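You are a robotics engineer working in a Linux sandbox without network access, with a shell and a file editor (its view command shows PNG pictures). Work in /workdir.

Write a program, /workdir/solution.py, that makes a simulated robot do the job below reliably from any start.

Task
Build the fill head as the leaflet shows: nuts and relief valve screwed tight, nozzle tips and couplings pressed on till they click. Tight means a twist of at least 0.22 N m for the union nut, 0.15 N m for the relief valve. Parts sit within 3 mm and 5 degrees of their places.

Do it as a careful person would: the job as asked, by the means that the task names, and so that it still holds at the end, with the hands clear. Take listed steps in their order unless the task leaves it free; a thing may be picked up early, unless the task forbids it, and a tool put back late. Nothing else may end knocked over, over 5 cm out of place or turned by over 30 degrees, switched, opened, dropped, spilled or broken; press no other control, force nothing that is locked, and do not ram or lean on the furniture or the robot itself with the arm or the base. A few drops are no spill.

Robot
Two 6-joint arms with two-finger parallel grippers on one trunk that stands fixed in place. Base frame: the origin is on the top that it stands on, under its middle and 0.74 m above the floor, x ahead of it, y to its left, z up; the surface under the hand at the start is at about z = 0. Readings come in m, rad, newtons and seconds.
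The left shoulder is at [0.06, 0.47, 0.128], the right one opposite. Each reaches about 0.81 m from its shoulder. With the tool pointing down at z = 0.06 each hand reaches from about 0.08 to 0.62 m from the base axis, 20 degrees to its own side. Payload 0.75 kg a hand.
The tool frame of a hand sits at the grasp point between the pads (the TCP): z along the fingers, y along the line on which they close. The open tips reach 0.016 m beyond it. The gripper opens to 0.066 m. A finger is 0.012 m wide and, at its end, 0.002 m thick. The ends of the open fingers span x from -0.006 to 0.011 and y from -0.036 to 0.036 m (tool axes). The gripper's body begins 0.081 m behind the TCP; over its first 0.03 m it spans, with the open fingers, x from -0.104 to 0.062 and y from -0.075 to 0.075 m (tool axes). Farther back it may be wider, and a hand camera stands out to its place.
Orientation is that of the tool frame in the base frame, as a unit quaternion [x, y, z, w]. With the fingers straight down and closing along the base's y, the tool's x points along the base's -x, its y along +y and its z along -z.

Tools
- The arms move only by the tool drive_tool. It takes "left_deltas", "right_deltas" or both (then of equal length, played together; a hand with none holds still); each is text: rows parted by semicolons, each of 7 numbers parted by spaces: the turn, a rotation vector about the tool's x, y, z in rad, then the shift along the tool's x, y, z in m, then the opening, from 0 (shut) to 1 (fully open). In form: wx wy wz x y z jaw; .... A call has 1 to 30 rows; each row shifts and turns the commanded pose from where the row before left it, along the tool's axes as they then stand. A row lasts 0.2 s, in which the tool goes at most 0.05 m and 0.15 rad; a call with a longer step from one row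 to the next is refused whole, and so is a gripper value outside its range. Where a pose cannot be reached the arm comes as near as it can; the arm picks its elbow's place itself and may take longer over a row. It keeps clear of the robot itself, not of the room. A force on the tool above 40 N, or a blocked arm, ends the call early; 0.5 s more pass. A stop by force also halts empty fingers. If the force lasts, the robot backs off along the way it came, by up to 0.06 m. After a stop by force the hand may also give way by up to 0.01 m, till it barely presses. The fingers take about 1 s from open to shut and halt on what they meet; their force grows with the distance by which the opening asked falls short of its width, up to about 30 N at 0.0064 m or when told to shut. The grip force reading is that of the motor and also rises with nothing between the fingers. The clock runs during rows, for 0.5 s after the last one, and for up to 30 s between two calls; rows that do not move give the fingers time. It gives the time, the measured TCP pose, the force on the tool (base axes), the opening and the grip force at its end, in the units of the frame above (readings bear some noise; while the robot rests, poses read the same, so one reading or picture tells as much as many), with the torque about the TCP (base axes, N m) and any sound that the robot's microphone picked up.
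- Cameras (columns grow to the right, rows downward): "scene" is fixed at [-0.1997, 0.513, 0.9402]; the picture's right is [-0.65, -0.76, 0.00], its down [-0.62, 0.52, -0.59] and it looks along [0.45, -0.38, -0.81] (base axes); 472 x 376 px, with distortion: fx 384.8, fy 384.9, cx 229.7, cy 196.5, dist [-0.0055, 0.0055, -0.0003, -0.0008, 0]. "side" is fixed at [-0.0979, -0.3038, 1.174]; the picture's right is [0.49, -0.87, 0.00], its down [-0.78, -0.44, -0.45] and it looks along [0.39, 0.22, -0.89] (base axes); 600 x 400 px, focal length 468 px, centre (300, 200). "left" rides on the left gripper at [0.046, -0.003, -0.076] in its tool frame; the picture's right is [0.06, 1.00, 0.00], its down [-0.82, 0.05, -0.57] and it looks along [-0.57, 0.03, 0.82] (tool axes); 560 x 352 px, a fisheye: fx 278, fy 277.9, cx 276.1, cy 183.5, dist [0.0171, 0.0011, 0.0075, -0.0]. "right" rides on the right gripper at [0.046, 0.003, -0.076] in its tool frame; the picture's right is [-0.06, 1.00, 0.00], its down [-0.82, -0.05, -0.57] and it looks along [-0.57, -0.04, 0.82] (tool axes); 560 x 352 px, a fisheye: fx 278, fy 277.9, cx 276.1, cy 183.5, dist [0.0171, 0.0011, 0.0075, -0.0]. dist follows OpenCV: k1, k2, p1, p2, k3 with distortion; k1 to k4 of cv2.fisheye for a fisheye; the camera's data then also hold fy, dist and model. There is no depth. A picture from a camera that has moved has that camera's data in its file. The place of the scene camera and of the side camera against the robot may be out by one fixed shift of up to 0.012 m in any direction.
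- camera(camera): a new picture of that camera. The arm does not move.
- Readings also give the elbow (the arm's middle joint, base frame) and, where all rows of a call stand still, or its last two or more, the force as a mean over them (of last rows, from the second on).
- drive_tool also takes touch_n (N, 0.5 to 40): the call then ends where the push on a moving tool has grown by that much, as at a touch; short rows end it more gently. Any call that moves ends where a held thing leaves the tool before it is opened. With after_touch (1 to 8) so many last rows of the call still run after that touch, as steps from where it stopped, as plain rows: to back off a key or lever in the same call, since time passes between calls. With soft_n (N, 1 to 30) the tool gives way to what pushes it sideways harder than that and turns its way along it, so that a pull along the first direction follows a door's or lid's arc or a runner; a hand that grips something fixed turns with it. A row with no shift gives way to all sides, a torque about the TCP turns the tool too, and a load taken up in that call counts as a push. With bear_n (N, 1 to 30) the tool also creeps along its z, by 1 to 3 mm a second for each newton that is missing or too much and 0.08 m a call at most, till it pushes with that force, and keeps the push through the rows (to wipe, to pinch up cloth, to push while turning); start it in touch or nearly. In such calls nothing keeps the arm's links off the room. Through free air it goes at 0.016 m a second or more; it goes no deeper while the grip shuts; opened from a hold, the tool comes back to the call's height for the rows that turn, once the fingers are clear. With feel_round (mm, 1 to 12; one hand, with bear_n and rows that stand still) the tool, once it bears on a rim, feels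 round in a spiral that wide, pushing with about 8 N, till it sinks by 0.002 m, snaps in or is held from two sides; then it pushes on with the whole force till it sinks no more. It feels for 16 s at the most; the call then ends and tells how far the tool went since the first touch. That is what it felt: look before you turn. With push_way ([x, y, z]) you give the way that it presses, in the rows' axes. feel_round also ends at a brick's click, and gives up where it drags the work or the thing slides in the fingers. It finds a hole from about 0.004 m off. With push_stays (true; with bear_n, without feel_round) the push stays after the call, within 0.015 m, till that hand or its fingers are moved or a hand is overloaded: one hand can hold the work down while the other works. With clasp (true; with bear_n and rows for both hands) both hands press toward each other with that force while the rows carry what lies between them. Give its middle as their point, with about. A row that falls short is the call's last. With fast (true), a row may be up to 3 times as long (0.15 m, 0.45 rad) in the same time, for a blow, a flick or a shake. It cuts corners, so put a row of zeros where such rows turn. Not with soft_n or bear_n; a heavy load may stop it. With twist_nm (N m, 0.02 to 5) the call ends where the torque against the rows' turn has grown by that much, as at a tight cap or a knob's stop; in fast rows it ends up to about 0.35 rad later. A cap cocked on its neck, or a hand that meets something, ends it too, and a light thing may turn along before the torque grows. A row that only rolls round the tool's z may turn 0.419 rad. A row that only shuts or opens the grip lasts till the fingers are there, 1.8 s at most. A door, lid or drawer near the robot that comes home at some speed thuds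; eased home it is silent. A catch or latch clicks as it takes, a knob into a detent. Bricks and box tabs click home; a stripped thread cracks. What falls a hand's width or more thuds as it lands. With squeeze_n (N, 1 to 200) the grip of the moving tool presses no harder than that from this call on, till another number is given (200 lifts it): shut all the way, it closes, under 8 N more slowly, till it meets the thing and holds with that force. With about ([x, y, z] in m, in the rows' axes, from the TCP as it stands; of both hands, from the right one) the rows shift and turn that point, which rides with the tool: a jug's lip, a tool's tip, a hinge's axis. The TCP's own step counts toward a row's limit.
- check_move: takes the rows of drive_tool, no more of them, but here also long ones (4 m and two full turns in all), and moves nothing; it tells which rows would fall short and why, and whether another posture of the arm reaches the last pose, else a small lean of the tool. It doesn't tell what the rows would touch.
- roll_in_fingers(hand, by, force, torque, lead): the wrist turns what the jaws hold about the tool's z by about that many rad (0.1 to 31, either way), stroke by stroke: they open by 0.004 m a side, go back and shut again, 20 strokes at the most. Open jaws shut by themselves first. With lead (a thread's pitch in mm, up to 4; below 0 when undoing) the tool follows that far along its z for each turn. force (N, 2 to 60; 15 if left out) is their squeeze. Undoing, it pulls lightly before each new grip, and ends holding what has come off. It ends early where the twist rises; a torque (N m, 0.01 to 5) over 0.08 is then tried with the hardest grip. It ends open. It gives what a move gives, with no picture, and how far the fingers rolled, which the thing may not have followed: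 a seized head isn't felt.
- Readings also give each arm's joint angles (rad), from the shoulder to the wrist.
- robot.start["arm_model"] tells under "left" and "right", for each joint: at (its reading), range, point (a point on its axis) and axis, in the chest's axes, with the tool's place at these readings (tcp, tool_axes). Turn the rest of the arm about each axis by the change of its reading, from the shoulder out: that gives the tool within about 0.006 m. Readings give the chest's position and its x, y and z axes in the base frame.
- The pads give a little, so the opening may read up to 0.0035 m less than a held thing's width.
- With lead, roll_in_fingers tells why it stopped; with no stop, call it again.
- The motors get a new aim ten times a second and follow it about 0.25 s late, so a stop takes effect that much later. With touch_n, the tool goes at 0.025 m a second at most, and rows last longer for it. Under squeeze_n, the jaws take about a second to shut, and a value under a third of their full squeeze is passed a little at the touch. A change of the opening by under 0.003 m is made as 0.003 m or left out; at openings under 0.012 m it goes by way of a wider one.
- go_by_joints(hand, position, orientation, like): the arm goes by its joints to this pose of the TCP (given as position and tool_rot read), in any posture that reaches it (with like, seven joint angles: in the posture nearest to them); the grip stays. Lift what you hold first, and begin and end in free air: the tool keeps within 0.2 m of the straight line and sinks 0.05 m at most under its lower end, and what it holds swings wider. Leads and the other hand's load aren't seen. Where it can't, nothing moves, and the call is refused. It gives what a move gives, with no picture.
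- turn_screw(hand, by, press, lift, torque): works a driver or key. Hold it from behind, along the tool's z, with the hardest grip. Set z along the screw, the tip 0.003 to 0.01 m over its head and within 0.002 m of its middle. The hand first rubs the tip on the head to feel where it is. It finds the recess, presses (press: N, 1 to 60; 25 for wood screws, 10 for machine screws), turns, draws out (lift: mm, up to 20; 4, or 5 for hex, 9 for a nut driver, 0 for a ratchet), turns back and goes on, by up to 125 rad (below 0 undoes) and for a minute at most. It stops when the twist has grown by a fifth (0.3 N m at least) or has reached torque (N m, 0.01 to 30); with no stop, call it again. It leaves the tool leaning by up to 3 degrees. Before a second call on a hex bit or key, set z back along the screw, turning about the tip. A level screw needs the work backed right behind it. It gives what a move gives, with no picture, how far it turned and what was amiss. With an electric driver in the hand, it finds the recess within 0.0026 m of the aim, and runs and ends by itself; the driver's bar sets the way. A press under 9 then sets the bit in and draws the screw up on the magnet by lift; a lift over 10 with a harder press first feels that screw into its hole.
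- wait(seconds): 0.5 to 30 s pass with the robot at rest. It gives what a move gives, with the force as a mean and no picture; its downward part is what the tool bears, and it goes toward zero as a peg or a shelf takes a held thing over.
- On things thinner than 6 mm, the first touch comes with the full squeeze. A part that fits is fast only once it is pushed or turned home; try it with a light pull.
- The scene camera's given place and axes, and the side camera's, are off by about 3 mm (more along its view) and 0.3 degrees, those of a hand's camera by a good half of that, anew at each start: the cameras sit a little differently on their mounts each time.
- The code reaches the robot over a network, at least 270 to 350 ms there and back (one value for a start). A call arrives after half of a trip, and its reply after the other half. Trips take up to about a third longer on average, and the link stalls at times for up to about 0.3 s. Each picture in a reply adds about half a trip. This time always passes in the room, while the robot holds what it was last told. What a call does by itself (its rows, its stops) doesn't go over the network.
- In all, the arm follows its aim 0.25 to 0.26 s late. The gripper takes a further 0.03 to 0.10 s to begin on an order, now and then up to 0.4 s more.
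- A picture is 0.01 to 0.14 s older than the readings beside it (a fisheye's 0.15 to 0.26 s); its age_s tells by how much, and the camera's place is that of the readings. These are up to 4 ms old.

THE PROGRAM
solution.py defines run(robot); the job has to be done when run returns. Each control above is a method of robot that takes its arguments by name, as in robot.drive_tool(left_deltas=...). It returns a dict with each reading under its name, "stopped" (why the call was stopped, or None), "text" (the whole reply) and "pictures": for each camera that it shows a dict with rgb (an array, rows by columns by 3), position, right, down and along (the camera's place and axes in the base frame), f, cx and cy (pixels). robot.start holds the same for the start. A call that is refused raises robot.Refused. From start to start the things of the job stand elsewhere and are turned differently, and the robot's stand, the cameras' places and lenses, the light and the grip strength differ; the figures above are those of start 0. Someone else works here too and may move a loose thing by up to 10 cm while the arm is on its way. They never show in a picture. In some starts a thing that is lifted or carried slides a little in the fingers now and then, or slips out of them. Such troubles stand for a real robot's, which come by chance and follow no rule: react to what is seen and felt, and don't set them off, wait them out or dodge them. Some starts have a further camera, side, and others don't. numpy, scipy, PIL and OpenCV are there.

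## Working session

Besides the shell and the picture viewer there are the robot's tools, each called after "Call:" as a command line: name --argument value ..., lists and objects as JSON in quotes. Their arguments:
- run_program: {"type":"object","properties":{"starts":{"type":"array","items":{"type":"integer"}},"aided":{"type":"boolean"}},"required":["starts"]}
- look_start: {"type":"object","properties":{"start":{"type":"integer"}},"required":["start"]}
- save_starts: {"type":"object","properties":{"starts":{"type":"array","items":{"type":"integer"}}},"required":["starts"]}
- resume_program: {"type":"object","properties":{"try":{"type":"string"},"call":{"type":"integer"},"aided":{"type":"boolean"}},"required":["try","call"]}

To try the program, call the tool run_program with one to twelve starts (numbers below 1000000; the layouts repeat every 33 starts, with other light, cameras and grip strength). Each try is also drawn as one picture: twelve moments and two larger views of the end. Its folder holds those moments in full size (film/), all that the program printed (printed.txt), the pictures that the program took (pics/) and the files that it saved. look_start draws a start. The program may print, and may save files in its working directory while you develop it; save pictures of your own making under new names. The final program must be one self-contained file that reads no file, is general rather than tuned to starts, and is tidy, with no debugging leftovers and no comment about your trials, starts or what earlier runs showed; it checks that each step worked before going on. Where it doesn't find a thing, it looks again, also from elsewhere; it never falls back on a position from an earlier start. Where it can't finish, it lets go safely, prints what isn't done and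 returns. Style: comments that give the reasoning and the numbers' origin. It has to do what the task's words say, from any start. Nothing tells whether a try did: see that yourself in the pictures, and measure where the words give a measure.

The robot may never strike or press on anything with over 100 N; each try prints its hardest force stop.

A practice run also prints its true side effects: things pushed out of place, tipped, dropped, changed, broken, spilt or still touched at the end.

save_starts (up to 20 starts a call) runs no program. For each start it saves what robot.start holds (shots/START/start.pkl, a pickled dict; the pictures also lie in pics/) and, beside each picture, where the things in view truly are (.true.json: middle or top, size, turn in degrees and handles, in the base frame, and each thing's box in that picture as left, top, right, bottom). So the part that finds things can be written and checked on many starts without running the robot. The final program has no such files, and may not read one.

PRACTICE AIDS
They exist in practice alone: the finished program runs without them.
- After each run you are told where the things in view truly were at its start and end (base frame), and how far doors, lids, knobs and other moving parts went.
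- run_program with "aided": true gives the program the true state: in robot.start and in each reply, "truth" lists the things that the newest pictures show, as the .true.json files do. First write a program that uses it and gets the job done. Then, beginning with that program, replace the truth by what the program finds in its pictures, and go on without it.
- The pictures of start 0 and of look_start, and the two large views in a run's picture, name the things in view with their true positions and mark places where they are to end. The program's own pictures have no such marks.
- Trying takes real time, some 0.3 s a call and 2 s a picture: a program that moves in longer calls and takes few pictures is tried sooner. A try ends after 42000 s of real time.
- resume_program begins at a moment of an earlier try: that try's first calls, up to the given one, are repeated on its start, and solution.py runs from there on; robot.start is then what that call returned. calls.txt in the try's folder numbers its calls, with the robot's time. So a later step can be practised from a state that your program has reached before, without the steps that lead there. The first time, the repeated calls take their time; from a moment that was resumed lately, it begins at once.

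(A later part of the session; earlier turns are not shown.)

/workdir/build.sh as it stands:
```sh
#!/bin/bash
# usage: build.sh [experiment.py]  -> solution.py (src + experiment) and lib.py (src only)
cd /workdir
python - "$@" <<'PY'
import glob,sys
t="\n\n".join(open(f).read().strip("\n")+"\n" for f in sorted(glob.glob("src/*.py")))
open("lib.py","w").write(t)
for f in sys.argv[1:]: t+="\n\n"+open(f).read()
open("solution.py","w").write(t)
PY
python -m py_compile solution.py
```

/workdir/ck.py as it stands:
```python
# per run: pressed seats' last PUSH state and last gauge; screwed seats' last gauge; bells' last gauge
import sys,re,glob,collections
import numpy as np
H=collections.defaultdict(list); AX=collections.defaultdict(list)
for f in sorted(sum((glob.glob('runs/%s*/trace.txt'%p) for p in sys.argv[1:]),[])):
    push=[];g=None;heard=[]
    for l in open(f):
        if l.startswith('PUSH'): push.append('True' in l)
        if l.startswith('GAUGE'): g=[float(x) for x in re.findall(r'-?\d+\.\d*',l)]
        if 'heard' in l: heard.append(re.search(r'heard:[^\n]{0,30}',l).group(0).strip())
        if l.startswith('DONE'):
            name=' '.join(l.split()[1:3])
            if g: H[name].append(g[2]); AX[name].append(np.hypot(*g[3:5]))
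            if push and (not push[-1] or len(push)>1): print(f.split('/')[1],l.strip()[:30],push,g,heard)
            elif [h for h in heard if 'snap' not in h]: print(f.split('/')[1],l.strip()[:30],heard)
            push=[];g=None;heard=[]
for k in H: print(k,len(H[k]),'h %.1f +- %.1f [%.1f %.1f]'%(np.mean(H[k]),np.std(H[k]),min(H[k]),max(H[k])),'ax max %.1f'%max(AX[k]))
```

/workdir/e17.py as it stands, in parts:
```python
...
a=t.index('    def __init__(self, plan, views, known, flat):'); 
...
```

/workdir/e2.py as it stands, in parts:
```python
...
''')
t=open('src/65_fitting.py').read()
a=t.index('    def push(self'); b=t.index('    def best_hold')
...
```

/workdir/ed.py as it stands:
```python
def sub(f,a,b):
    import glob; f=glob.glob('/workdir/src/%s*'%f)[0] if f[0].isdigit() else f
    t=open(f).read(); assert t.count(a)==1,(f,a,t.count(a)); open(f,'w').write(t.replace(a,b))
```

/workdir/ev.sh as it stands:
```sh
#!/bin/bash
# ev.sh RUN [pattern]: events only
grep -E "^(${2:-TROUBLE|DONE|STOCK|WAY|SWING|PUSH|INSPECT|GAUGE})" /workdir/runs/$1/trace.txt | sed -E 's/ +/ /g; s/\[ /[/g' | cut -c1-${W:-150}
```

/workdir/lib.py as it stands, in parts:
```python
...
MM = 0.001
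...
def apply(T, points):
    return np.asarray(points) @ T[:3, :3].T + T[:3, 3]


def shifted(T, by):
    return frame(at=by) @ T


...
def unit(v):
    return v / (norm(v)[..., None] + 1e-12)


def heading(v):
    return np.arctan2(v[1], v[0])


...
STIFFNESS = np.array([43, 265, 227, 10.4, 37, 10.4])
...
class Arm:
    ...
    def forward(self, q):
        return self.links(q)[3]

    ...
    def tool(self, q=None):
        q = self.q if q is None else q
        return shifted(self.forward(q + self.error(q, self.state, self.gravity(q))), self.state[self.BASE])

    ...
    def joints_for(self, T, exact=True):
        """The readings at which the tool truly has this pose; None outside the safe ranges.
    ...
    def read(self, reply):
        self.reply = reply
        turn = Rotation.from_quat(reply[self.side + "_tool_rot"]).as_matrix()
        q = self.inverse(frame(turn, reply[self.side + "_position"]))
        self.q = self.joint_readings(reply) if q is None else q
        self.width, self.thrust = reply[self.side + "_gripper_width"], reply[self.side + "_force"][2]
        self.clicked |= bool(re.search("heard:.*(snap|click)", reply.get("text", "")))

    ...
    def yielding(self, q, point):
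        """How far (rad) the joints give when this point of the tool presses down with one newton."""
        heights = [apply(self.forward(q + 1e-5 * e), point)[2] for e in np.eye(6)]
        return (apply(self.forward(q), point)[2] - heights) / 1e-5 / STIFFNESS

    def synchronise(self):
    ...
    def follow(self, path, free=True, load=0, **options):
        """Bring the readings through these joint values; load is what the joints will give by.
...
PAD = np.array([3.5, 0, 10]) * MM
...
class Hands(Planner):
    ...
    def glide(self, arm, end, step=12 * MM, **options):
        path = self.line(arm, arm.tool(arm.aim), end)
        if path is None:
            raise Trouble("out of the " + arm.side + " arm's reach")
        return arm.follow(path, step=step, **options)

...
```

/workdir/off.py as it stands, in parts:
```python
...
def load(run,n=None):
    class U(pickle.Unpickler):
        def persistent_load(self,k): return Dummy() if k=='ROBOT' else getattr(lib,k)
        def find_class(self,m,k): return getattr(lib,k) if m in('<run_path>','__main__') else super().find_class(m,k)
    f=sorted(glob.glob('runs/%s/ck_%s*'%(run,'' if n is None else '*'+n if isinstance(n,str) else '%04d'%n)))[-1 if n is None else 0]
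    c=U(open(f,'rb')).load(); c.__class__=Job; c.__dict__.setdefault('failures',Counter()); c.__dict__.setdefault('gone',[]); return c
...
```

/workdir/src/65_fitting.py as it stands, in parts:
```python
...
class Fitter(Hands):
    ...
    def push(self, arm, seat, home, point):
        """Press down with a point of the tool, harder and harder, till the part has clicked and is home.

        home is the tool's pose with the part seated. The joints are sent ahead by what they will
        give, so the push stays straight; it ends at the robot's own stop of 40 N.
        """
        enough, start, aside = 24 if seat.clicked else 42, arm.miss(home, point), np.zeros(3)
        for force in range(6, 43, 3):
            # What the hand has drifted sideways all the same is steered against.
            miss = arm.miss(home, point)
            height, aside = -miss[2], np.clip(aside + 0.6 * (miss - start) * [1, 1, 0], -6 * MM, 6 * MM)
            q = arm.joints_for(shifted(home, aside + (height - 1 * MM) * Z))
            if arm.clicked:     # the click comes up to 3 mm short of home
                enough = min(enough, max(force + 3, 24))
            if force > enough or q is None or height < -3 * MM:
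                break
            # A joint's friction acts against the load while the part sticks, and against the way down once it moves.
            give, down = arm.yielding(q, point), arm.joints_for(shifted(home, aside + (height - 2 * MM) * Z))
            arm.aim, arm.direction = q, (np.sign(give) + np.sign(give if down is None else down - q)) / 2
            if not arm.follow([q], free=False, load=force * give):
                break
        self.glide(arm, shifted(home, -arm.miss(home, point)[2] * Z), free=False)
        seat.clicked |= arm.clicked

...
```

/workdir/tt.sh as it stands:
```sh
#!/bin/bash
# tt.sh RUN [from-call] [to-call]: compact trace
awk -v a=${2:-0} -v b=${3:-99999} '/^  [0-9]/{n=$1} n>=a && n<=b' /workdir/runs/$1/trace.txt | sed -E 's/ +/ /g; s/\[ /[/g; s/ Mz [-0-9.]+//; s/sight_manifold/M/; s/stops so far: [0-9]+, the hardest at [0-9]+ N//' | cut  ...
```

View /workdir/runs/053_start72/film.png

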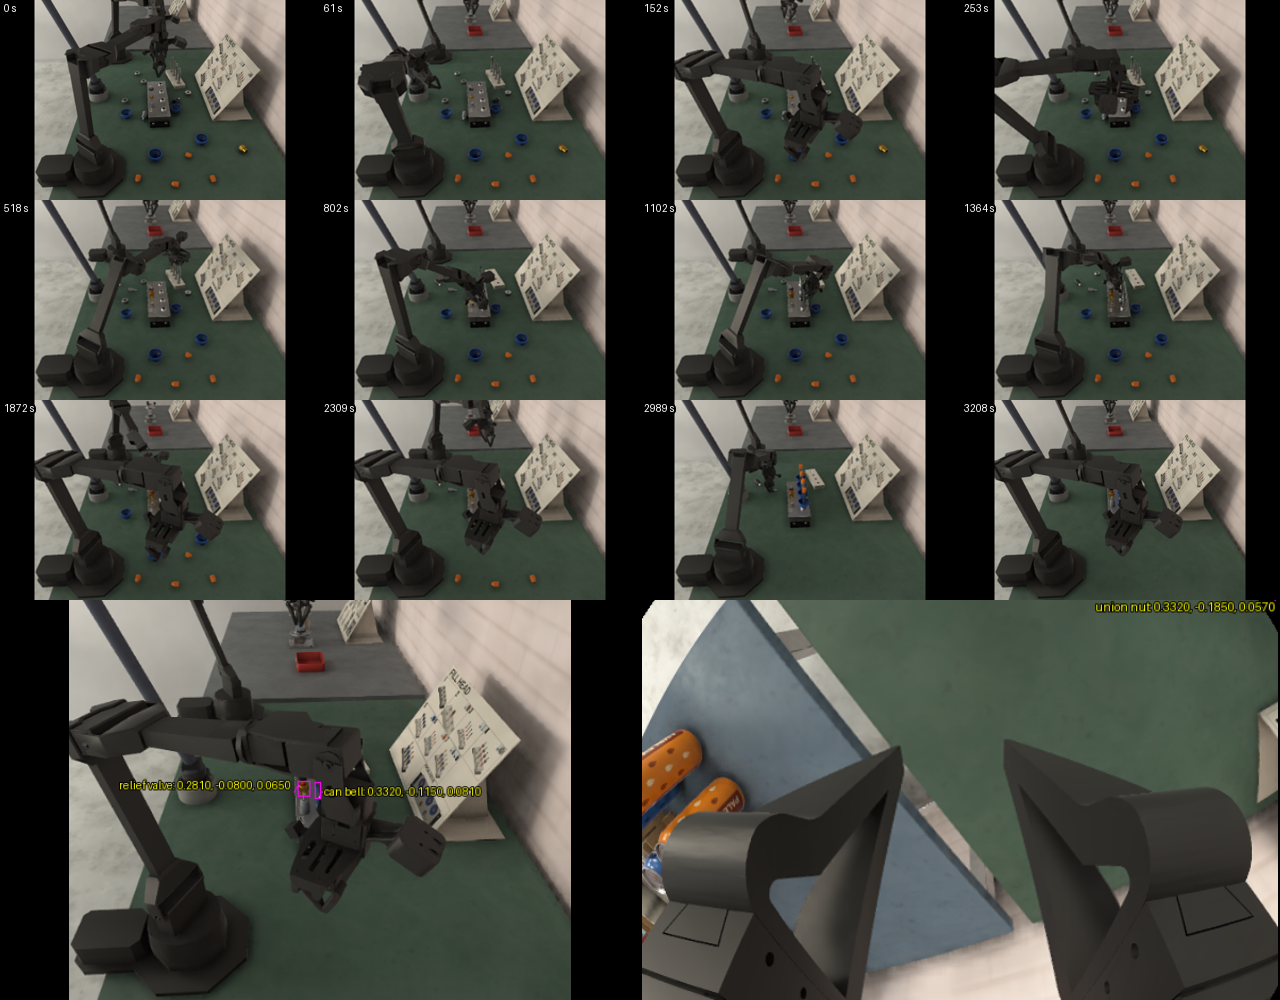

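```bash
cd /workdir; W=140 ./tt.sh 053_start74 1085 1165 | grep -v "ask\|fit_of" | sed -E 's/ax \[[^]]*\]//' | head -130
```

```text
 1085 2231s r [326 -15 191] off [-1.5 0.9 -3.2] w16.6 g32 F [8 14 3] 
 1086 2232s r [329 -16 183] off [0.9 -0.3 -1.2] w16.6 g32 F [7 13 3] 
 v189 M n72 sh0.96 q0.86 d [0.2 1.2 0.2] 
 v189 held n51 q0.69/0.70 
 1088 2235s r [327 -16 183] off [-0.9 -0.2 -0.8] w16.6 g32 F [5 8 0] 
 1089 2236s r [328 -15 185] off [0. 0.6 0.8] w16.6 g32 F [6 13 3] 
 1090 2238s r [327 -16 178] off [-0.3 -0.9 0.8] w16.6 g32 F [7 12 3] 
 1091 2239s r [327 -16 177] off [-0.3 -0.2 4.7] w16.6 g32 F [6 12 5] 
 1092 2240s r [327 -16 177] off [-0.3 -0.3 4.7] w16.6 g32 F [7 13 4] 
SINK nozzle tip 8.0 of 7.0 F3
 1093 2241s r [327 -16 175] off [-0.6 -0.8 -1.1] w16.6 g32 F [-1 0 6] 
 1094 2243s r [327 -16 174] off [-1.2 -1.1 0.2] w16.6 g32 F [0 3 12] 
 1095 2244s r [327 -16 174] off [-1.6 -1.4 0.8] w16.6 g32 F [2 7 18] 
 1096 2245s r [326 -17 173] off [-2.5 -2.5 0.5] w16.6 g32 F [0 2 14] 
 1097 2246s r [326 -17 173] off [-3.2 -3.4 0.7] w16.6 g32 F [1 5 18] 
 1098 2248s r [326 -18 171] off [-4.5 -5.3 -0.8] w16.6 g32 F [-2 -2 18] 
 1099 2249s r [325 -18 170] off [-6.1 -6.8 -0.4] w16.2 g32 F [-1 1 23] 
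 1100 2250s r [325 -20 160] off [-8.3 -10.1 -8.5] w15.7 g32 F [-5 -6 21] 
 1101 2252s r [325 -20 160] off [-2.7 -4.1 0.1] w15.4 g32 F [3 3 5] 
PUSH clicked False
 1102 2254s r [327 -16 161] off [-1. -0.8 1.2] w28.5 g0 F [6 9 2] 
 1103 2255s r [328 -15 181] off [-0.2 -0. 2.2] w28.5 g0 F [0 -1 -5] 
 v190 M n66 sh0.93 q0.83 d [0.2 -0. -0.2] 
 v190 gauge n49 sh0.73 q0.61 d [0.7 1. -4.1] 
GAUGE nozzle tip 3 [0.7 1. 2.9] 
 1105 2257s r [327 -16 194] off [-0.7 -0.7 0.1] w28.5 g0 F [0 0 -6] 
 1106 2260s r [330 -11 213] off [-0. 0.7 0.5] w12.5 g0 F [-9 -14 -6] 
 v191 M n56 sh1.00 q0.96 d [0.3 0.8 1.2] 
 1108 2262s r [330 -13 196] off [0. -0.9 -2.1] w12.5 g0 F [10 18 6] 
 v192 M n47 sh1.00 q0.95 d [0.5 0.7 0.4] 
 1110 2264s r [330 -13 198] off [0.2 -0.7 -0.1] w12.5 g0 F [0 -2 -5] 
 1111 2266s r [331 -12 199] off [0.9 0.4 1.1] w12.5 g0 F [9 15 4] 
 1112 2268s r [329 -11 197] off [-0.8 0.9 -1.3] w12.5 g0 F [8 14 4] 
 1113 2269s r [331 -12 201] off [0.7 -0.5 2.9] w12.5 g0 F [6 11 2] 
 1114 2271s r [330 -13 198] off [0.5 -0.5 0.3] w12.5 g0 F [10 16 5] 
 1115 2272s r [330 -12 190] off [-0.3 0. -2.2] w12.5 g0 F [11 18 7] 
 1116 2274s r [329 -12 189] off [-0.5 -0.1 -0.2] w13.1 g9 F [6 11 13] 
 1117 2275s r [329 -12 189] off [-0.7 -0.3 1. ] w13.1 g10 F [-5 -10 0] 
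 1118 2276s r [329 -12 189] off [-1.1 -0.5 1. ] w13.0 g9 F [0 -1 9] 
 1119 2278s r [329 -12 188] off [-1.3 -0.7 0.9] w13.0 g8 F [7 11 21] 
 1120 2279s r [329 -12 188] off [-1.5 -0.9 1. ] w13.0 g9 F [4 8 21] 
 1121 2280s r [329 -12 188] off [-1.9 -1.1 0.9] w13.0 g8 F [2 6 22] 
 1122 2281s r [329 -12 188] off [-2.2 -1.4 0.9] w13.0 g9 F [-5 -9 13] 
 1123 2282s r [329 -12 188] off [-2.5 -1.6 0.8] w13.1 g9 F [9 17 34] 
 1124 2284s r [329 -13 188] off [-2.9 -2.1 0.6] w13.3 g10 F [-6 -7 19] 
 1125 2285s r [329 -13 187] off [-3.3 -2.4 0.7] w13.4 g11 F [-5 -8 22] 
 1126 2286s r [329 -13 187] off [-3.8 -2.8 1. ] w13.4 g10 F [-9 -12 22] 
 1127 2288s r [329 -13 187] off [-4.3 -3.2 0.9] w13.6 g11 F [-10 -13 24] 
 1128 2289s r [329 -13 187] off [-4.6 -3.6 1. ] w13.9 g12 F [-2 -2 34] 
 1129 2292s r [330 -13 194] off [0. 0. 0.] w12.0 g0 F [-6 -10 -7] stopped in row 8 (right hand): the held thing left the tool; the commanded
PUSH clicked False
 1130 2293s r [329 -13 214] off [-0.3 -0.2 0.8] w12.0 g0 F [-9 -15 -7] 
 1131 2296s r [329 -14 206] off [-0.1 -0.1 -3.1] w28.0 g0 F [8 15 5] 
 v193 M n67 sh0.97 q0.89 d [-0.4 -0.6 -0.2] 
 1133 2299s r [329 -14 179] off [-0.1 0.1 0.4] w28.0 g0 F [8 14 3] 
 v194 M n65 sh0.98 q0.87 d [-0.1 0.4 -0. ] 
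 v194 gauge n49 sh0.72 q0.60 d [0.4 0.7 0.5] 
GAUGE nozzle tip 3 [0.4 0.7 3.4] 
 1135 2301s r [329 -14 211] off [0.2 -0. 2.1] w28.0 g0 F [-7 -12 -6] 
INSPECT True
TROUBLE the nozzle tip 3 is stuck above its seat < step assemble run run <module>
=== checkpoint 1135 trouble
 1136 2303s r [331 -11 211] off [1.8 2.4 2.4] w28.0 g0 F [2 3 4] 
 v195 M n71 sh0.99 q0.90 d [0.5 -0.1 0.1] 
 1138 2305s r [328 -15 176] off [-0.7 -1.1 -2.5] w28.0 g0 F [8 14 4] 
 v196 M n60 sh0.94 q0.85 d [-0.4 0.3 0.2] 
 v196 gauge n53 sh0.79 q0.65 d [0.5 0.9 0.3] 
GAUGE nozzle tip 3 [0.5 0.9 3.7] 
 1140 2308s r [328 -16 210] off [-0.4 -1.3 1.3] w28.0 g0 F [-8 -12 -6] 
INSPECT True
 1141 2311s r [329 -11 215] off [-1. 1.2 2.1] w12.0 g0 F [-7 -14 -8] 
 v197 M n56 sh1.00 q0.94 d [0.9 1.1 1. ] 
 1143 2313s r [328 -12 197] off [-1.8 0.3 -1. ] w12.0 g0 F [10 18 6] 
 v198 M n51 sh1.00 q0.95 d [0.1 -0.2 0.1] 
 1145 2315s r [329 -12 198] off [-1.3 0.1 -0.4] w12.0 g0 F [-2 -2 -5] 
 1146 2317s r [332 -12 196] off [1.9 0.2 -2.3] w12.0 g0 F [11 18 6] 
 1147 2319s r [331 -13 198] off [1.1 -0.8 -0.4] w12.0 g0 F [12 18 7] 
 1148 2320s r [330 -13 197] off [0.6 -0.5 -1. ] w12.0 g0 F [8 14 4] 
 1149 2322s r [329 -12 202] off [-0.5 -0.4 4.2] w12.0 g0 F [1 2 -2] 
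 1150 2324s r [330 -11 199] off [-0.1 0.8 0.7] w12.0 g0 F [9 15 5] 
 1151 2325s r [329 -12 191] off [-0.4 0. -1.4] w12.2 g0 F [11 19 7] 
 1152 2327s r [329 -13 189] off [-0.5 -0.7 -0.5] w13.0 g6 F [0 2 6] 
 1153 2328s r [329 -13 189] off [-0.7 -1.3 0.9] w12.8 g6 F [2 4 11] 
 1154 2329s r [329 -13 189] off [-1. -2. 1.] w12.8 g6 F [-6 -9 2] 
 1155 2330s r [329 -13 189] off [-1.1 -2.4 0.9] w12.8 g5 F [-3 -3 12] 
 1156 2332s r [329 -13 189] off [-1.3 -3. 0.9] w12.8 g5 F [-7 -12 11] 
 1157 2333s r [329 -13 189] off [-1.6 -3.5 0.8] w13.0 g5 F [-8 -12 12] 
 1158 2334s r [329 -13 188] off [-2.1 -3.7 0.1] w13.4 g10 F [5 11 30] 
 1159 2336s r [329 -12 188] off [-2.4 -4.1 0.9] w13.6 g10 F [-9 -13 15] 
 1160 2337s r [329 -12 188] off [-2.7 -4.3 0.8] w13.4 g10 F [2 6 34] 
 1161 2338s r [329 -12 189] off [0. 0. 0.] w12.5 g10 F [-4 -6 0] stopped in row 2 (right hand): the force on the tool passed its limit at 40
 1162 2340s r [329 -13 191] off [-0.4 -0.9 1.5] w12.0 g0 F [5 9 2]
PUSH clicked False
 1163 2341s r [329 -13 214] off [-0.1 -0.4 0.5] w12.0 g0 F [-9 -15 -7]
 1164 2344s r [326 -14 206] off [-1.2 1.8 -2.9] w28.0 g0 F [8 11 3]
 v199 M n80 sh0.89 q0.73 d [-0.2 -0.2 -0.1] 
```

```bash
cd /workdir; cat pf.py; python ck.py 045 047 048 049 050 052 053 | grep -i "false" | cut -c1-120; W=140 ./tt.sh 053_start74 1235 1272 | grep -v "ask\|fit_of" | sed -E 's/ax \[[^]]*\]//' | tail -32
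```

```text
# force step at the click and overshoot in first pushes
import sys,re,glob,collections
import numpy as np
for f in sorted(sum((glob.glob('runs/%s*/trace.txt'%p) for p in sys.argv[1:]),[])):
    out=[];cur=None;way=''
    for l in open(f):
        if l.startswith('WAY'): way=l.split()[-1].split('(')[0]
        if l.startswith('SINK') and ('nozzle' in l or 'coupling' in l) and 'of -1.0' not in l: cur=[];kind=l.split()[1][0];h0=float(re.findall(r'-?\d+\.\d',l)[0]);continue
        if cur is not None:
            m=re.match(r'\s+\d+ \d+s [lr] \[\s*(-?\d+)\s+(-?\d+)\s+(-?\d+)\].* F \[\s*(-?\d+)\s+(-?\d+)\s+(-?\d+)\]',l)
            if m: cur.append([int(x) for x in m.groups()]+['snap' in l])
            elif l.startswith(('PUSH','TROUBLE')):
                c=np.array(cur); k=np.flatnonzero(c[:,6])
                out.append('%s:%s %s dz%d'%(kind,way,6+3*k[0] if len(k) else '-',c[0,2]-c[:,2].min())+('!' if l[0]=='T' else '')); cur=None
            elif l.startswith('    v'): cur=None
    print(f.split('/')[1][-7:],' | '.join(out))
045_start27 DONE nozzle tip 3 1466 3213s c [False] [-0.7, -0.9, 0.7, 0.3, 0.3] ['heard: snap stops so far: 1, the har']
047_start31 DONE nozzle tip 3 1223 2739s c [False, True] [0.3, 0.4, -1.4, 1.1, -0.4] ['heard: snap']
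047_start44 DONE nozzle tip 3 1390 2836s c [False, False, False] [0.1, 0.3, -0.5, 0.3, 0.9] ['heard: snap stopped in row
048_start36 DONE nozzle tip 3 1611 3554s c [False, True] [0.6, -0.9, -1.0, 0.9, -0.6] ['heard: thud', 'heard: snap']
048_start36 DONE nozzle tip 2 1771 3844s c [False, False] [0.1, 0.1, -0.6, 0.9, -0.6] ['heard: snap']
049_start49 DONE nozzle tip 1 1106 2390s c [False, True] [-0.1, 0.1, -0.4, 0.9, -0.4] ['heard: snap']
050_start51 DONE nozzle tip 3 1103 2418s c [False, False, True] [0.4, 0.4, -0.3, 0.5, 0.9] ['heard: snap']
053_start73 DONE black coupling on BEER 14 [False, True] [0.0, 0.2, 0.8, 0.6, -0.3] ['heard: snap']
053_start74 DONE nozzle tip 3 1272 2542s c [False, False, False, False, False, True] [-0.2, -0.4, 0.4, -0.3, -0.3] ['hea
053_start76 DONE nozzle tip 3 1297 2735s c [False, True] [0.0, -0.1, -0.1, 0.3, 0.5] ['heard: snap']
 1248 2502s r [332 -14 203] off [2.5 -1.6 4.6] w11.8 g0 F [9 16 6]
 1249 2503s r [331 -13 202] off [0.8 -0.8 3.8] w11.8 g0 F [6 10 4]
 1250 2505s r [330 -12 193] off [0.3 0. -5.2] w11.8 g0 F [10 19 7]
 1251 2506s r [329 -11 200] off [-0.8 0.6 1.6] w11.8 g0 F [10 16 6]
 1252 2508s r [331 -12 198] off [1.4 0.4 -0.5] w11.8 g0 F [8 14 6]
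 1253 2510s r [329 -12 196] off [-0.9 0.3 -2.4] w11.8 g0 F [1 0 -3]
 1254 2511s r [329 -13 204] off [-0.6 -0.7 6.2] w11.8 g0 F [1 -1 -2]
 1255 2513s r [330 -11 194] off [0.2 1. -3.8] w11.8 g0 F [6 10 2]
 1256 2515s r [329 -12 195] off [-0.6 0.2 -2.9] w11.8 g0 F [11 18 5]
 1257 2516s r [329 -11 191] off [-0.4 0.5 -0.9] w11.8 g0 F [10 18 6]
 1258 2517s r [328 -12 188] off [-1.5 0.3 -2.6] w12.2 g1 F [4 9 8]
 1259 2519s r [328 -12 187] off [-2.4 -0.2 0.3] w12.6 g6 F [4 10 12]
 1260 2520s r [328 -12 187] off [-3.2 -0.6 1. ] w12.6 g6 F [1 5 14]
 1261 2521s r [328 -12 187] off [-4. -1. 0.9] w12.6 g5 F [3 10 19]
 1262 2523s r [328 -12 187] off [-4.7 -1.5 0.8] w12.6 g5 F [-8 -10 9]
 1263 2524s r [329 -12 186] off [-4.9 -2.2 0.5] w13.0 g6 F [-8 -10 12]
 1264 2525s r [329 -13 185] off [-4.9 -3.1 -0.5] w13.1 g7 F [-7 -7 15]
 1265 2527s r [329 -12 182] off [-5. -3.3 -1.9] w13.4 g10 F [-9 -11 15] heard: snap
 1266 2529s r [329 -12 184] off [0. 0. 0.] w11.2 g2 F [-5 -8 -4] stopped in row 6 (right hand): the held thing left the tool; the commanded 
PUSH clicked True
 1267 2531s r [330 -13 215] off [0.3 -0.1 2.1] w10.6 g0 F [-7 -14 -5]
 1268 2537s r [324 -18 206] off [0.4 -0.4 -1.5] w28.5 g0 F [8 13 3]
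 v217 M n168 sh0.93 q0.79 d [-0.1 1.5 0.7] 
 1270 2539s r [323 -18 177] off [-0.6 0.2 -0.4] w28.5 g0 F [7 15 3]
 v218 M n148 sh0.93 q0.81 d [-0.4 0.3 0.1] 
 v218 gauge n59 sh1.00 q0.96 d [-0.2 -0.4 0.4] 
GAUGE nozzle tip 3 [-0.2 -0.4 0.4] 
 1272 2542s r [324 -18 207] off [0.6 0.3 -0.2] w28.5 g0 F [-6 -13 -6]
INSPECT True
DONE nozzle tip 3 1272 2542s cpu 103 mem 264
=== checkpoint 1272 nozzle tip 3
WAY nozzle tip 2 [120. -178. 9.] r90(1.1+1.0) > l-52(2.9+2.5) > l0(0.7+1.2)
```

```bash
cd /workdir; cat > pq.py <<'E'
# every push: posture and outcome
from off import *
import re
arm=load('053_start74').arms; A={a.side:a for a in arm}; R=[]
for f in sorted(sum((glob.glob('runs/%s*/trace.txt'%p) for p in sys.argv[1:]),[])):
    run=f.split('/')[1]; M={m['n']:m for m in pickle.load(open('runs/%s/log.pkl'%run,'rb'))['moves']}
    rows=[]; first=False; kind=''
    for l in open(f):
        if l.startswith('WAY'): kind=l.split()[1]
        if l.startswith('SINK'): first=True; rows=[]
        if l.startswith(('GAUGE','    v')): first=False; rows=[]
        m=re.match(r'\s+(\d+) \d+s ([lr]) ',l)
        if m: rows.append((int(m.group(1)),'snap' in l))
        if l.startswith('PUSH') and rows:
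            m=M[rows[0][0] if first else rows[-3][0]]; a=A[m['side']]; T=a.forward(m['q']); rad=heading(T[:3,3]-a.shoulder)
            R.append((run,kind,first,'True' in l,m['q'][2],np.degrees(np.arccos(-T[2,2])),np.degrees(abs((heading(T[:3,1])-rad+np.pi/2)%np.pi-np.pi/2)),len(rows)))
for r in R:
    if r[1]=='nozzle' and not(r[2] and r[3]): print(r[0][-11:],'first' if r[2] else 'press',r[3],'q2 %.2f tilt %.0f closing %.0f n%d'%r[4:])
F=np.array([r[3:] for r in R if r[1]=='nozzle' and r[2]],float)
for lo,hi in((0,.8),(.8,1),(1,1.2),(1.2,1.5),(1.5,3)):
    for t in(0,1):
        s=F[(F[:,1]>=lo)&(F[:,1]<hi)&((F[:,2]>7)==t)]
        if len(s): print(lo,hi,'tilted' if t else 'upright',len(s),'fail',int((s[:,0]==0).sum()),'steps %.1f'%s[:,4].mean(),'closing',np.percentile(s[:,3],[10,50,90]))
E
python pq.py 045 047 048 049 050 052 053
```

```text
045_start23 press True q2 1.79 tilt 2 closing 85 n15
045_start23 press True q2 1.22 tilt 1 closing 85 n16
045_start24 press True q2 1.59 tilt 3 closing 85 n13
045_start24 press True q2 1.34 tilt 3 closing 86 n11
045_start25 press True q2 1.62 tilt 2 closing 88 n15
045_start25 press True q2 1.00 tilt 2 closing 86 n12
045_start26 press True q2 1.05 tilt 3 closing 89 n12
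045_start26 press True q2 1.10 tilt 3 closing 88 n16
045_start26 press True q2 1.44 tilt 3 closing 88 n14
045_start27 press True q2 1.30 tilt 2 closing 89 n14
045_start27 press False q2 0.89 tilt 2 closing 87 n16
045_start27 press True q2 1.14 tilt 2 closing 84 n13
045_start27 press True q2 1.47 tilt 2 closing 89 n16
045_start28 press True q2 1.07 tilt 3 closing 85 n18
045_start28 press True q2 1.06 tilt 2 closing 85 n14
045_start28 press True q2 1.41 tilt 2 closing 89 n21
045_start28 press True q2 1.67 tilt 2 closing 85 n11
045_start52 press True q2 1.54 tilt 2 closing 88 n13
045_start52 press True q2 0.90 tilt 2 closing 87 n11
045_start55 press True q2 1.16 tilt 0 closing 87 n14
047_start31 first False q2 1.37 tilt 3 closing 82 n9
047_start31 press True q2 1.29 tilt 1 closing 82 n12
047_start44 first False q2 0.79 tilt 4 closing 89 n2
047_start44 press False q2 0.58 tilt 2 closing 15 n13
047_start44 press False q2 0.71 tilt 3 closing 14 n20
048_start36 first False q2 1.15 tilt 14 closing 88 n9
048_start36 first False q2 1.00 tilt 25 closing 65 n9
048_start36 press False q2 0.91 tilt 4 closing 82 n13
049_start49 first False q2 1.18 tilt 12 closing 78 n9
049_start49 press True q2 0.77 tilt 1 closing 86 n15
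050_start51 first False q2 1.13 tilt 13 closing 89 n9
050_start51 press False q2 0.64 tilt 1 closing 29 n14
050_start51 press True q2 0.69 tilt 1 closing 29 n15
050_start58 press True q2 1.33 tilt 2 closing 87 n12
053_start74 first False q2 1.18 tilt 16 closing 89 n9
053_start74 press False q2 0.66 tilt 2 closing 88 n20
053_start74 press False q2 0.64 tilt 2 closing 89 n18
053_start74 press False q2 0.63 tilt 1 closing 89 n18
053_start74 press False q2 0.61 tilt 1 closing 88 n17
053_start74 press True q2 0.65 tilt 1 closing 89 n20
053_start76 first False q2 1.16 tilt 16 closing 89 n8
053_start76 press True q2 0.69 tilt 2 closing 88 n15
0 0.8 upright 1 fail 1 steps 2.0 closing [89.38 89.38 89.38]
0.8 1 upright 20 fail 0 steps 9.9 closing [82.85 87.24 89.91]
0.8 1 tilted 2 fail 1 steps 10.0 closing [67.09 76.23 85.37]
1 1.2 upright 50 fail 0 steps 9.3 closing [84.73 86.68 89.28]
1 1.2 tilted 34 fail 5 steps 8.6 closing [79.94 87.88 89.79]
1.2 1.5 upright 71 fail 1 steps 7.5 closing [82.52 85.62 88.21]
1.2 1.5 tilted 6 fail 0 steps 7.7 closing [84.25 88.65 89.51]
1.5 3 upright 35 fail 0 steps 7.7 closing [84.22 87.64 89.47]
1.5 3 tilted 1 fail 0 steps 7.0 closing [77.16 77.16 77.16]
```

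```bash
cd /workdir; cat > pr.py <<'E'
# tip pushes: radial drift of the foot and of the aim, and the joints' errors
from off import *
import re
arm=load('053_start74').arms; A={a.side:a for a in arm}; R=[]
for f in sorted(sum((glob.glob('runs/%s*/trace.txt'%p) for p in sys.argv[1:]),[])):
    run=f.split('/')[1]; M={m['n']:m for m in pickle.load(open('runs/%s/log.pkl'%run,'rb'))['moves']}
    rows=[]; first=False; kind=''
    for l in open(f):
        if l.startswith('WAY'): kind=l.split()[1]
        if l.startswith('SINK'): first=True; rows=[]
        if l.startswith(('GAUGE','    v')): first=False; rows=[]
        m=re.match(r'\s+(\d+) \d+s ([lr]) .* F \[\s*(-?\d+)\s+(-?\d+)\s+(-?\d+)\]',l)
        if m: rows.append((int(m.group(1)),'snap' in l,int(m.group(5))))
        if l.startswith('PUSH') and rows and first and kind=='nozzle' and len(rows)>4:
            ms=[M[r[0]] for r in rows[:-1]]; a=A[ms[0]['side']]; T=a.forward(ms[0]['q0']); rad=unit((T[:3,3]-a.shoulder)*[1,1,0]); p=PAD+10*MM*Z
            d=[(apply(a.forward(m['q']),p)-apply(T,p))@rad*1e3 for m in ms]; s=[(apply(a.forward(m['aim']),p)-apply(T,p))@rad*1e3 for m in ms]
            z=[(apply(a.forward(m['q']),p)-apply(T,p))[2]*1e3 for m in ms]
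            e=[(m['q']-m['aim'])[[1,2,4]]*1e3 for m in ms]
            R.append(dict(run=run,ok='True' in l,tilt=np.degrees(np.arcsin(T[:3,2]@rad)),q2=ms[0]['q'][2],d=d,s=s,z=z,e=e,F=[r[2] for r in rows[:-1]],snap=[r[1] for r in rows[:-1]]))
def col(S,k,i): return [r[k][i] for r in S if len(r[k])>i and not any(r['snap'][:i+1])]
for name,S in (('upright',[r for r in R if abs(r['tilt'])<7]),('tilted ok',[r for r in R if r['tilt']>7 and r['ok']]),('tilted bad',[r for r in R if r['tilt']>7 and not r['ok']]),('back',[r for r in R if r['tilt']<-7])):
    print(name,len(S))
    for i in range(8):
        if col(S,'d',i): print('  F%d n%d read %.0f drift %.1f+-%.1f aim %.1f z %.1f'%(6+3*i,len(col(S,'d',i)),np.mean(col(S,'F',i)),np.mean(col(S,'d',i)),np.std(col(S,'d',i)),np.mean(col(S,'s',i)),np.mean(col(S,'z',i))),'q-aim',np.mean(col(S,'e',i),0).round(1))
E
python pr.py 047 048 049 050 052 053
```

```text
upright 150
  F6 n149 read 8 drift -0.2+-0.3 aim -0.3 z -1.3 q-aim [-3.4  6.4 -7.4]
  F9 n144 read 12 drift -0.2+-0.3 aim -0.2 z -2.3 q-aim [-3.5  5.8 -6.1]
  F12 n115 read 14 drift -0.3+-0.3 aim -0.1 z -3.0 q-aim [-4.5  7.8 -7. ]
  F15 n84 read 16 drift -0.4+-0.4 aim 0.2 z -3.5 q-aim [-5.5  9.2 -6.6]
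  F18 n59 read 17 drift -0.6+-0.5 aim 0.6 z -4.2 q-aim [-7.5 12.4 -7.3]
  F21 n39 read 19 drift -0.7+-0.4 aim 1.3 z -4.7 q-aim [-10.4  16.2  -7.4]
  F24 n29 read 20 drift -1.0+-0.4 aim 1.9 z -4.9 q-aim [-13.5  20.9  -8.4]
  F27 n21 read 22 drift -1.2+-0.6 aim 2.8 z -5.5 q-aim [-16.7  26.8  -9.1]
tilted ok 32
  F6 n32 read 7 drift -0.4+-0.3 aim -0.4 z -2.0 q-aim [-2.1  7.1 -7.2]
  F9 n31 read 12 drift -0.7+-0.7 aim -0.1 z -3.2 q-aim [-2.1  3.9 -1.3]
  F12 n25 read 15 drift -1.1+-0.7 aim 0.4 z -4.0 q-aim [-4.4  7.1 -0.8]
  F15 n19 read 17 drift -1.5+-0.7 aim 1.3 z -3.9 q-aim [-7.5 10.3  1.4]
  F18 n16 read 19 drift -1.8+-0.5 aim 2.4 z -3.7 q-aim [-11.8  16.    1.8]
  F21 n16 read 20 drift -2.0+-0.6 aim 3.4 z -4.1 q-aim [-13.2  17.9   5.6]
  F24 n15 read 20 drift -2.6+-0.7 aim 4.7 z -5.8 q-aim [-15.   23.8   8.1]
  F27 n7 read 21 drift -2.9+-0.7 aim 6.1 z -4.9 q-aim [-17.3  26.4  13.7]
tilted bad 6
  F6 n6 read 7 drift -0.8+-0.7 aim 0.2 z -1.6 q-aim [-6.3 12.1 -8.4]
  F9 n6 read 15 drift -1.2+-0.7 aim 0.7 z -2.4 q-aim [-8.3 12.5 -4.9]
  F12 n6 read 14 drift -1.5+-0.9 aim 1.4 z -3.2 q-aim [-10.2  14.4  -2.3]
  F15 n6 read 17 drift -1.8+-0.8 aim 2.4 z -3.4 q-aim [-12.6  16.3   1.1]
  F18 n6 read 18 drift -2.1+-0.8 aim 3.4 z -3.8 q-aim [-14.9  19.5   4. ]
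  F21 n6 read 18 drift -2.8+-0.6 aim 4.6 z -5.0 q-aim [-15.9  22.5   9.7]
  F24 n6 read 21 drift -3.7+-0.6 aim 5.7 z -9.4 q-aim [-14.2  28.6  13. ]
  F27 n5 read 18 drift -4.9+-1.8 aim 5.2 z -15.2 q-aim [-10.4  27.   17.6]
back 0
```

```bash
cd /workdir; cp -r src src_053; cat > e23.py <<'E'
from ed import sub
import re
s=open('src/65_fitting.py').read()
a=s.index('        enough, start, aside = 24'); b=s.index('        self.glide(arm, shifted(home, -arm.miss(home, point)[2] * Z), free=False)')
s=s[:a]+'''        enough, start, lasting = 24 if seat.clicked else 42, arm.miss(home, point), np.zeros(2)
        for force in range(6, 43, 3):
            miss, q = arm.miss(home, point), arm.joints_for(shifted(arm.tool(), -1 * MM * Z))
            if arm.clicked:     # the click comes up to 3 mm short of home
                enough = min(enough, max(force + 3, 24))
            if force > enough or q is None or miss[2] > 3 * MM:
                break
            # A drift would cock the part. Shoulder and elbow stick under load, so it is undone by a force, not by a new aim.
            give, drift = arm.yielding(q, point), (miss - start)[:2]
            lasting = np.clip(lasting + 0.6 * drift, -6 * MM, 6 * MM)
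            sideways = np.linalg.solve((give.T * STIFFNESS @ give)[:2, :2], drift + lasting)
            # A joint's friction acts against the load while the part sticks, and against the way down once it moves.
            arm.aim, arm.direction = q, (np.sign(q - arm.q) - np.sign(give[:, 2])) / 2
            if not arm.follow([q], free=False, load=give @ np.r_[sideways, -force]):
                break
'''+s[b:]
open('src/65_fitting.py','w').write(s)
sub('40','''        """How far (rad) the joints give when this point of the tool presses down with one newton."""
        heights = [apply(self.forward(q + 1e-5 * e), point)[2] for e in np.eye(6)]
        return (apply(self.forward(q), point)[2] - heights) / 1e-5 / STIFFNESS
''','''        """How far (rad) each joint gives when this point of the tool pushes with one newton along x, y or z."""
        places = [apply(self.forward(q + 1e-5 * e), point) for e in np.eye(6)]
        return (places - apply(self.forward(q), point)) / 1e-5 / STIFFNESS[:, None]
''')
E
python e23.py; grep -n yielding src/*.py; ls runs/053_start74/ | grep tip; echo "def run(robot): resumed(robot,'053_start74',1061)" > x_e.py; ./build.sh x_dev.py x_e.py
```

```text
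src/40_arm.py:201:    def yielding(self, q, point):
src/65_fitting.py:102:            give, drift = arm.yielding(q, point), (miss - start)[:2]
ck_1061_nozzle_tip_4.pkl
ck_1272_nozzle_tip_3.pkl
ck_1349_nozzle_tip_2.pkl
ck_1395_nozzle_tip_1.pkl
```

Call:
resume_program --try "053_start74" --call 1061

```text
start 74: the program ran to its end; ended at 2792 s after 334 calls; force stops 1, the hardest at 40 N; side effects: none; picture: runs/054_start74/film.png
truly, at the start (base frame, m): fill tube middle [0.31, 0.411, 0.066], turned -95.0 degrees; can bell middle [0.523, -0.429, 0.015], turned 24.0 degrees; fill tube middle [0.306, 0.367, 0.066], turned -95.0 degrees; can bell middle [0.328, -0.242, 0.015], turned 70.0 degrees; fill tube middle [0.303, 0.322, 0.066], turned -95.0 degrees; can bell middle [0.403, 0.085, 0.015], turned 47.0 degrees; fill tube middle [0.299, 0.277, 0.066], turned -95.0 degrees; can bell middle [0.202, -0.353, 0.015], turned -95.0 degrees; union nut middle [0.453, 0.171, 0.009], turned 126.0 degrees; nozzle tip middle [0.124, -0.178, 0.009], turned -116.0 degrees; union nut middle [0.382, 0.23, 0.009], turned -164.0 degrees; nozzle tip middle [0.469, -0.189, 0.009], turned 176.0 degrees; union nut middle [0.16, 0.235, 0.009], turned -58.0 degrees; nozzle tip middle [0.434, -0.108, 0.009], turned -42.0 degrees; union nut middle [0.213, 0.412, 0.009], turned 168.0 degrees; nozzle tip middle [0.304, -0.427, 0.009], turned -40.0 degrees
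truly, at the end (base frame, m): fill tube middle [0.332, 0.125, 0.102], turned -124.0 degrees; can bell middle [0.332, 0.125, 0.081], turned 152.0 degrees; fill tube middle [0.332, 0.055, 0.102], turned -143.0 degrees; can bell middle [0.332, -0.085, 0.081], turned 93.0 degrees; fill tube middle [0.332, -0.015, 0.102], turned -147.0 degrees; can bell middle [0.331, -0.015, 0.081], turned 90.0 degrees; fill tube middle [0.332, -0.085, 0.102], turned -170.0 degrees; can bell middle [0.332, 0.055, 0.081], turned 151.0 degrees; union nut middle [0.332, -0.085, 0.057], turned -153.0 degrees; nozzle tip middle [0.332, 0.055, 0.16], turned -128.0 degrees; union nut middle [0.332, -0.015, 0.057], turned -98.0 degrees; nozzle tip middle [0.332, -0.016, 0.16], turned 84.0 degrees; union nut middle [0.332, 0.055, 0.057], turned -68.0 degrees; nozzle tip middle [0.332, -0.086, 0.16], turned -11.0 degrees; union nut middle [0.332, 0.125, 0.057], turned -75.0 degrees; nozzle tip middle [0.332, 0.125, 0.16], turned -29.0 degrees
```

```bash
cd /workdir; rm -rf runs/054*/pics; sed -i 's/ stops so far: [0-9]*, the hardest at [0-9]* N//' runs/054*/trace.txt; cat runs/054_start74/printed.txt | tail; ./ev.sh 054_start74; python pr.py 054; W=130 ./tt.sh 054_start74 | awk '/^SINK nozzle.* of 7/{p=1} p; /^PUSH/{p=0}' | head -50
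```

```text
WAY nozzle tip 3 [465. -189. 9.] r37(3.2+1.9) > r-12(1.1+1.2)
WAY nozzle tip 3 [179. -121. 12.] r-12(1.0+1.2)
PUSH clicked False
GAUGE nozzle tip 3 [0. -0.2 4.4] ax [-2.3 -3.2]
PUSH clicked True
GAUGE nozzle tip 3 [-0.1 0.1 -0. ] ax [0.4 -1.1]
INSPECT True
DONE nozzle tip 3 1133 2297s cpu 10 mem 109
WAY nozzle tip 2 [120. -178. 9.] r90(1.1+1.0) > l-52(2.9+2.5) > l0(0.7+1.2)
WAY nozzle tip 2 [204. 19. 9.] l-52(2.8+2.5) > l0(0.7+1.2)
WAY nozzle tip 2 [200. 79. 13.] l0(0.6+1.2)
PUSH clicked True
GAUGE nozzle tip 2 [0.1 -0. 0.8] ax [0.8 -0.4]
DONE nozzle tip 2 1202 2427s cpu 26 mem 111
WAY nozzle tip 1 [298. -427. 9.] r-52(2.3+2.7) > l0(0.7+1.0)
WAY nozzle tip 1 [101. 179. 12.] l0(0.7+1.0)
PUSH clicked True
GAUGE nozzle tip 1 [0. 0.1 0. ] ax [0.5 -0.1]
DONE nozzle tip 1 1255 2523s cpu 31 mem 111
WAY grey coupling on GAS [163. -42. 13.] l-90(0.6+0.5) > r37(4.9+1.9) > r0(0.5+2.3)
WAY grey coupling on GAS [161. -21. 13.] l-90(0.4+0.5) > r37(4.9+1.9) > r0(0.5+2.3)
WAY grey coupling on GAS [158. -22. 13.] r37(4.7+1.9) > r0(0.5+2.3)
WAY grey coupling on GAS [160. -160. 24.] r0(0.3+2.3)
PUSH clicked True
GAUGE grey coupling on GAS [0.4 -0.4 0.7] ax [-0.1 0.8]
DONE grey coupling on GAS 1339 2681s cpu 52 mem 116
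WAY black coupling on BEER [122. 80. 13.] r37(3.3+2.0) > l0(0.6+2.3)
WAY black coupling on BEER [160. -60. 25.] l0(0.3+2.3)
PUSH clicked True
GAUGE black coupling on BEER [0.7 -0.2 0.8] ax [-0.3 0. ]
DONE black coupling on BEER 1393 2783s cpu 59 mem 116
upright 2
  F6 n2 read 9 drift -0.4+-0.1 aim 0.0 z -1.0 q-aim [-3.7  5.7 -4.3]
  F9 n2 read 17 drift 0.1+-0.0 aim -0.4 z -2.4 q-aim [ 0.9  0.3 -2. ]
  F12 n2 read 20 drift 0.0+-0.1 aim 0.1 z -2.9 q-aim [-1.5  0.7 -0.5]
  F15 n2 read 20 drift -0.2+-0.1 aim 0.0 z -4.1 q-aim [-3.1  5.6 -5.2]
  F18 n1 read 24 drift -0.3+-0.0 aim -0.2 z -4.0 q-aim [-2.4  2.  -1.3]
  F21 n1 read 24 drift -0.6+-0.0 aim -0.3 z -4.7 q-aim [-6.8  9.9 -9.4]
  F24 n1 read 28 drift -0.7+-0.0 aim -0.6 z -5.0 q-aim [ -7.8  10.6 -10.9]
  F27 n1 read 31 drift -1.2+-0.0 aim -0.7 z -7.5 q-aim [ 0.3  4.4 -1.9]
tilted ok 0
tilted bad 1
  F6 n1 read 8 drift -0.3+-0.0 aim 0.0 z -1.7 q-aim [-0.   2.1 -0.6]
  F9 n1 read 18 drift -0.6+-0.0 aim -0.3 z -3.5 q-aim [ 1.6 -0.5  2.3]
  F12 n1 read 19 drift -0.7+-0.0 aim -0.6 z -3.8 q-aim [-3.9  4.7 -5.2]
  F15 n1 read 27 drift -0.8+-0.0 aim -0.7 z -4.0 q-aim [-2.7  2.1 -2.1]
  F18 n1 read 24 drift -1.2+-0.0 aim -0.8 z -4.6 q-aim [-1.7  1.4  0.3]
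  F21 n1 read 30 drift -1.3+-0.0 aim -1.2 z -4.8 q-aim [-0.6 -1.7  2.2]
  F24 n1 read 32 drift -2.7+-0.0 aim -1.3 z -7.7 q-aim [-0.1  5.3  1. ]
  F27 n1 read 26 drift -5.0+-0.0 aim -2.7 z -13.8 q-aim [-0.1 15.5 -6.1]
back 0
SINK nozzle tip 8.0 of 7.0 F6
 1098 2248s r [327 -15 175] off [-0.4 -0.1 -0.7] w16.5 g32 F [4 6 8] 
 1099 2249s r [327 -15 173] off [-0. -0.3 -0.8] w16.5 g32 F [7 12 18] 
 1100 2250s r [327 -15 173] off [-0.1 -0.1 0.7] w16.5 g32 F [5 9 19] 
 1101 2252s r [327 -15 172] off [-0.1 -0.1 0.8] w16.5 g32 F [8 15 27] 
 1102 2253s r [327 -16 172] off [-0.5 -0.2 0.4] w16.5 g32 F [6 13 24] 
 1103 2254s r [327 -16 172] off [0. -0.1 0.8] w16.5 g32 F [8 17 30] 
 1104 2255s r [326 -17 169] off [-0.5 -1.2 -1.9] w16.0 g33 F [8 16 32] 
 1105 2256s r [325 -19 163] off [-1.2 -1.7 -5. ] w15.7 g32 F [5 10 26] 
 1106 2258s r [325 -19 163] off [-2.5 -3.6 -0. ] w15.7 g32 F [-12 -18 -3] 
PUSH clicked False
SINK nozzle tip 8.5 of 7.0 F6
 1189 2410s l [330 52 175] off [-0.2 0.3 -0.5] w16.3 g32 F [7 -12 11]
 1190 2411s l [330 52 174] off [0.3 -0.2 -0.5] w16.3 g32 F [8 -11 15]
 1191 2412s l [330 52 173] off [-0.1 0. 0.5] w16.3 g32 F [7 -12 17]
 1192 2414s l [330 53 173] off [-0.2 0.3 0.9] w16.3 g32 F [9 -14 21]
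 1193 2415s l [330 53 173] off [-0.1 0.2 0.6] w16.3 g32 F [8 -12 24]
 1194 2416s l [329 53 172] off [-0.4 0.2 0.4] w16.3 g32 F [5 -9 24]
 1195 2417s l [329 53 172] off [-0.2 0.2 0.7] w16.5 g32 F [10 -14 28]
 1196 2418s l [329 54 169] off [-0.1 0.5 -1.5] w16.5 g32 F [5 -7 31]
 1197 2420s l [329 54 161] off [-0.2 0.3 -6.9] w15.8 g32 F [6 -7 30] heard: snap
 1198 2422s l [329 53 161] off [-0.4 0.9 0.1] w15.8 g32 F [-12 18 -4]
PUSH clicked True
SINK nozzle tip 6.1 of 7.0 F11
 1245 2510s l [330 123 174] off [-0.4 0.3 0.6] w16.6 g32 F [-4 2 7]
 1246 2511s l [330 123 172] off [0.3 -0.4 -0.4] w16.6 g32 F [5 -7 19]
 1247 2512s l [330 123 172] off [0. 0.1 0.6] w16.6 g32 F [3 -6 22]
 1248 2513s l [330 123 170] off [-0. 0.3 -1.3] w16.6 g31 F [3 -7 18]
 1249 2514s l [330 123 167] off [-0.4 -0. -1.3] w16.6 g32 F [4 -6 24] heard: snap
 1250 2516s l [330 123 164] off [0.1 -0. -2.1] w16.3 g32 F [4 -8 27]
 1251 2517s l [330 123 164] off [0.1 -0. -0.1] w16.2 g32 F [-1 2 7]
PUSH clicked True
```

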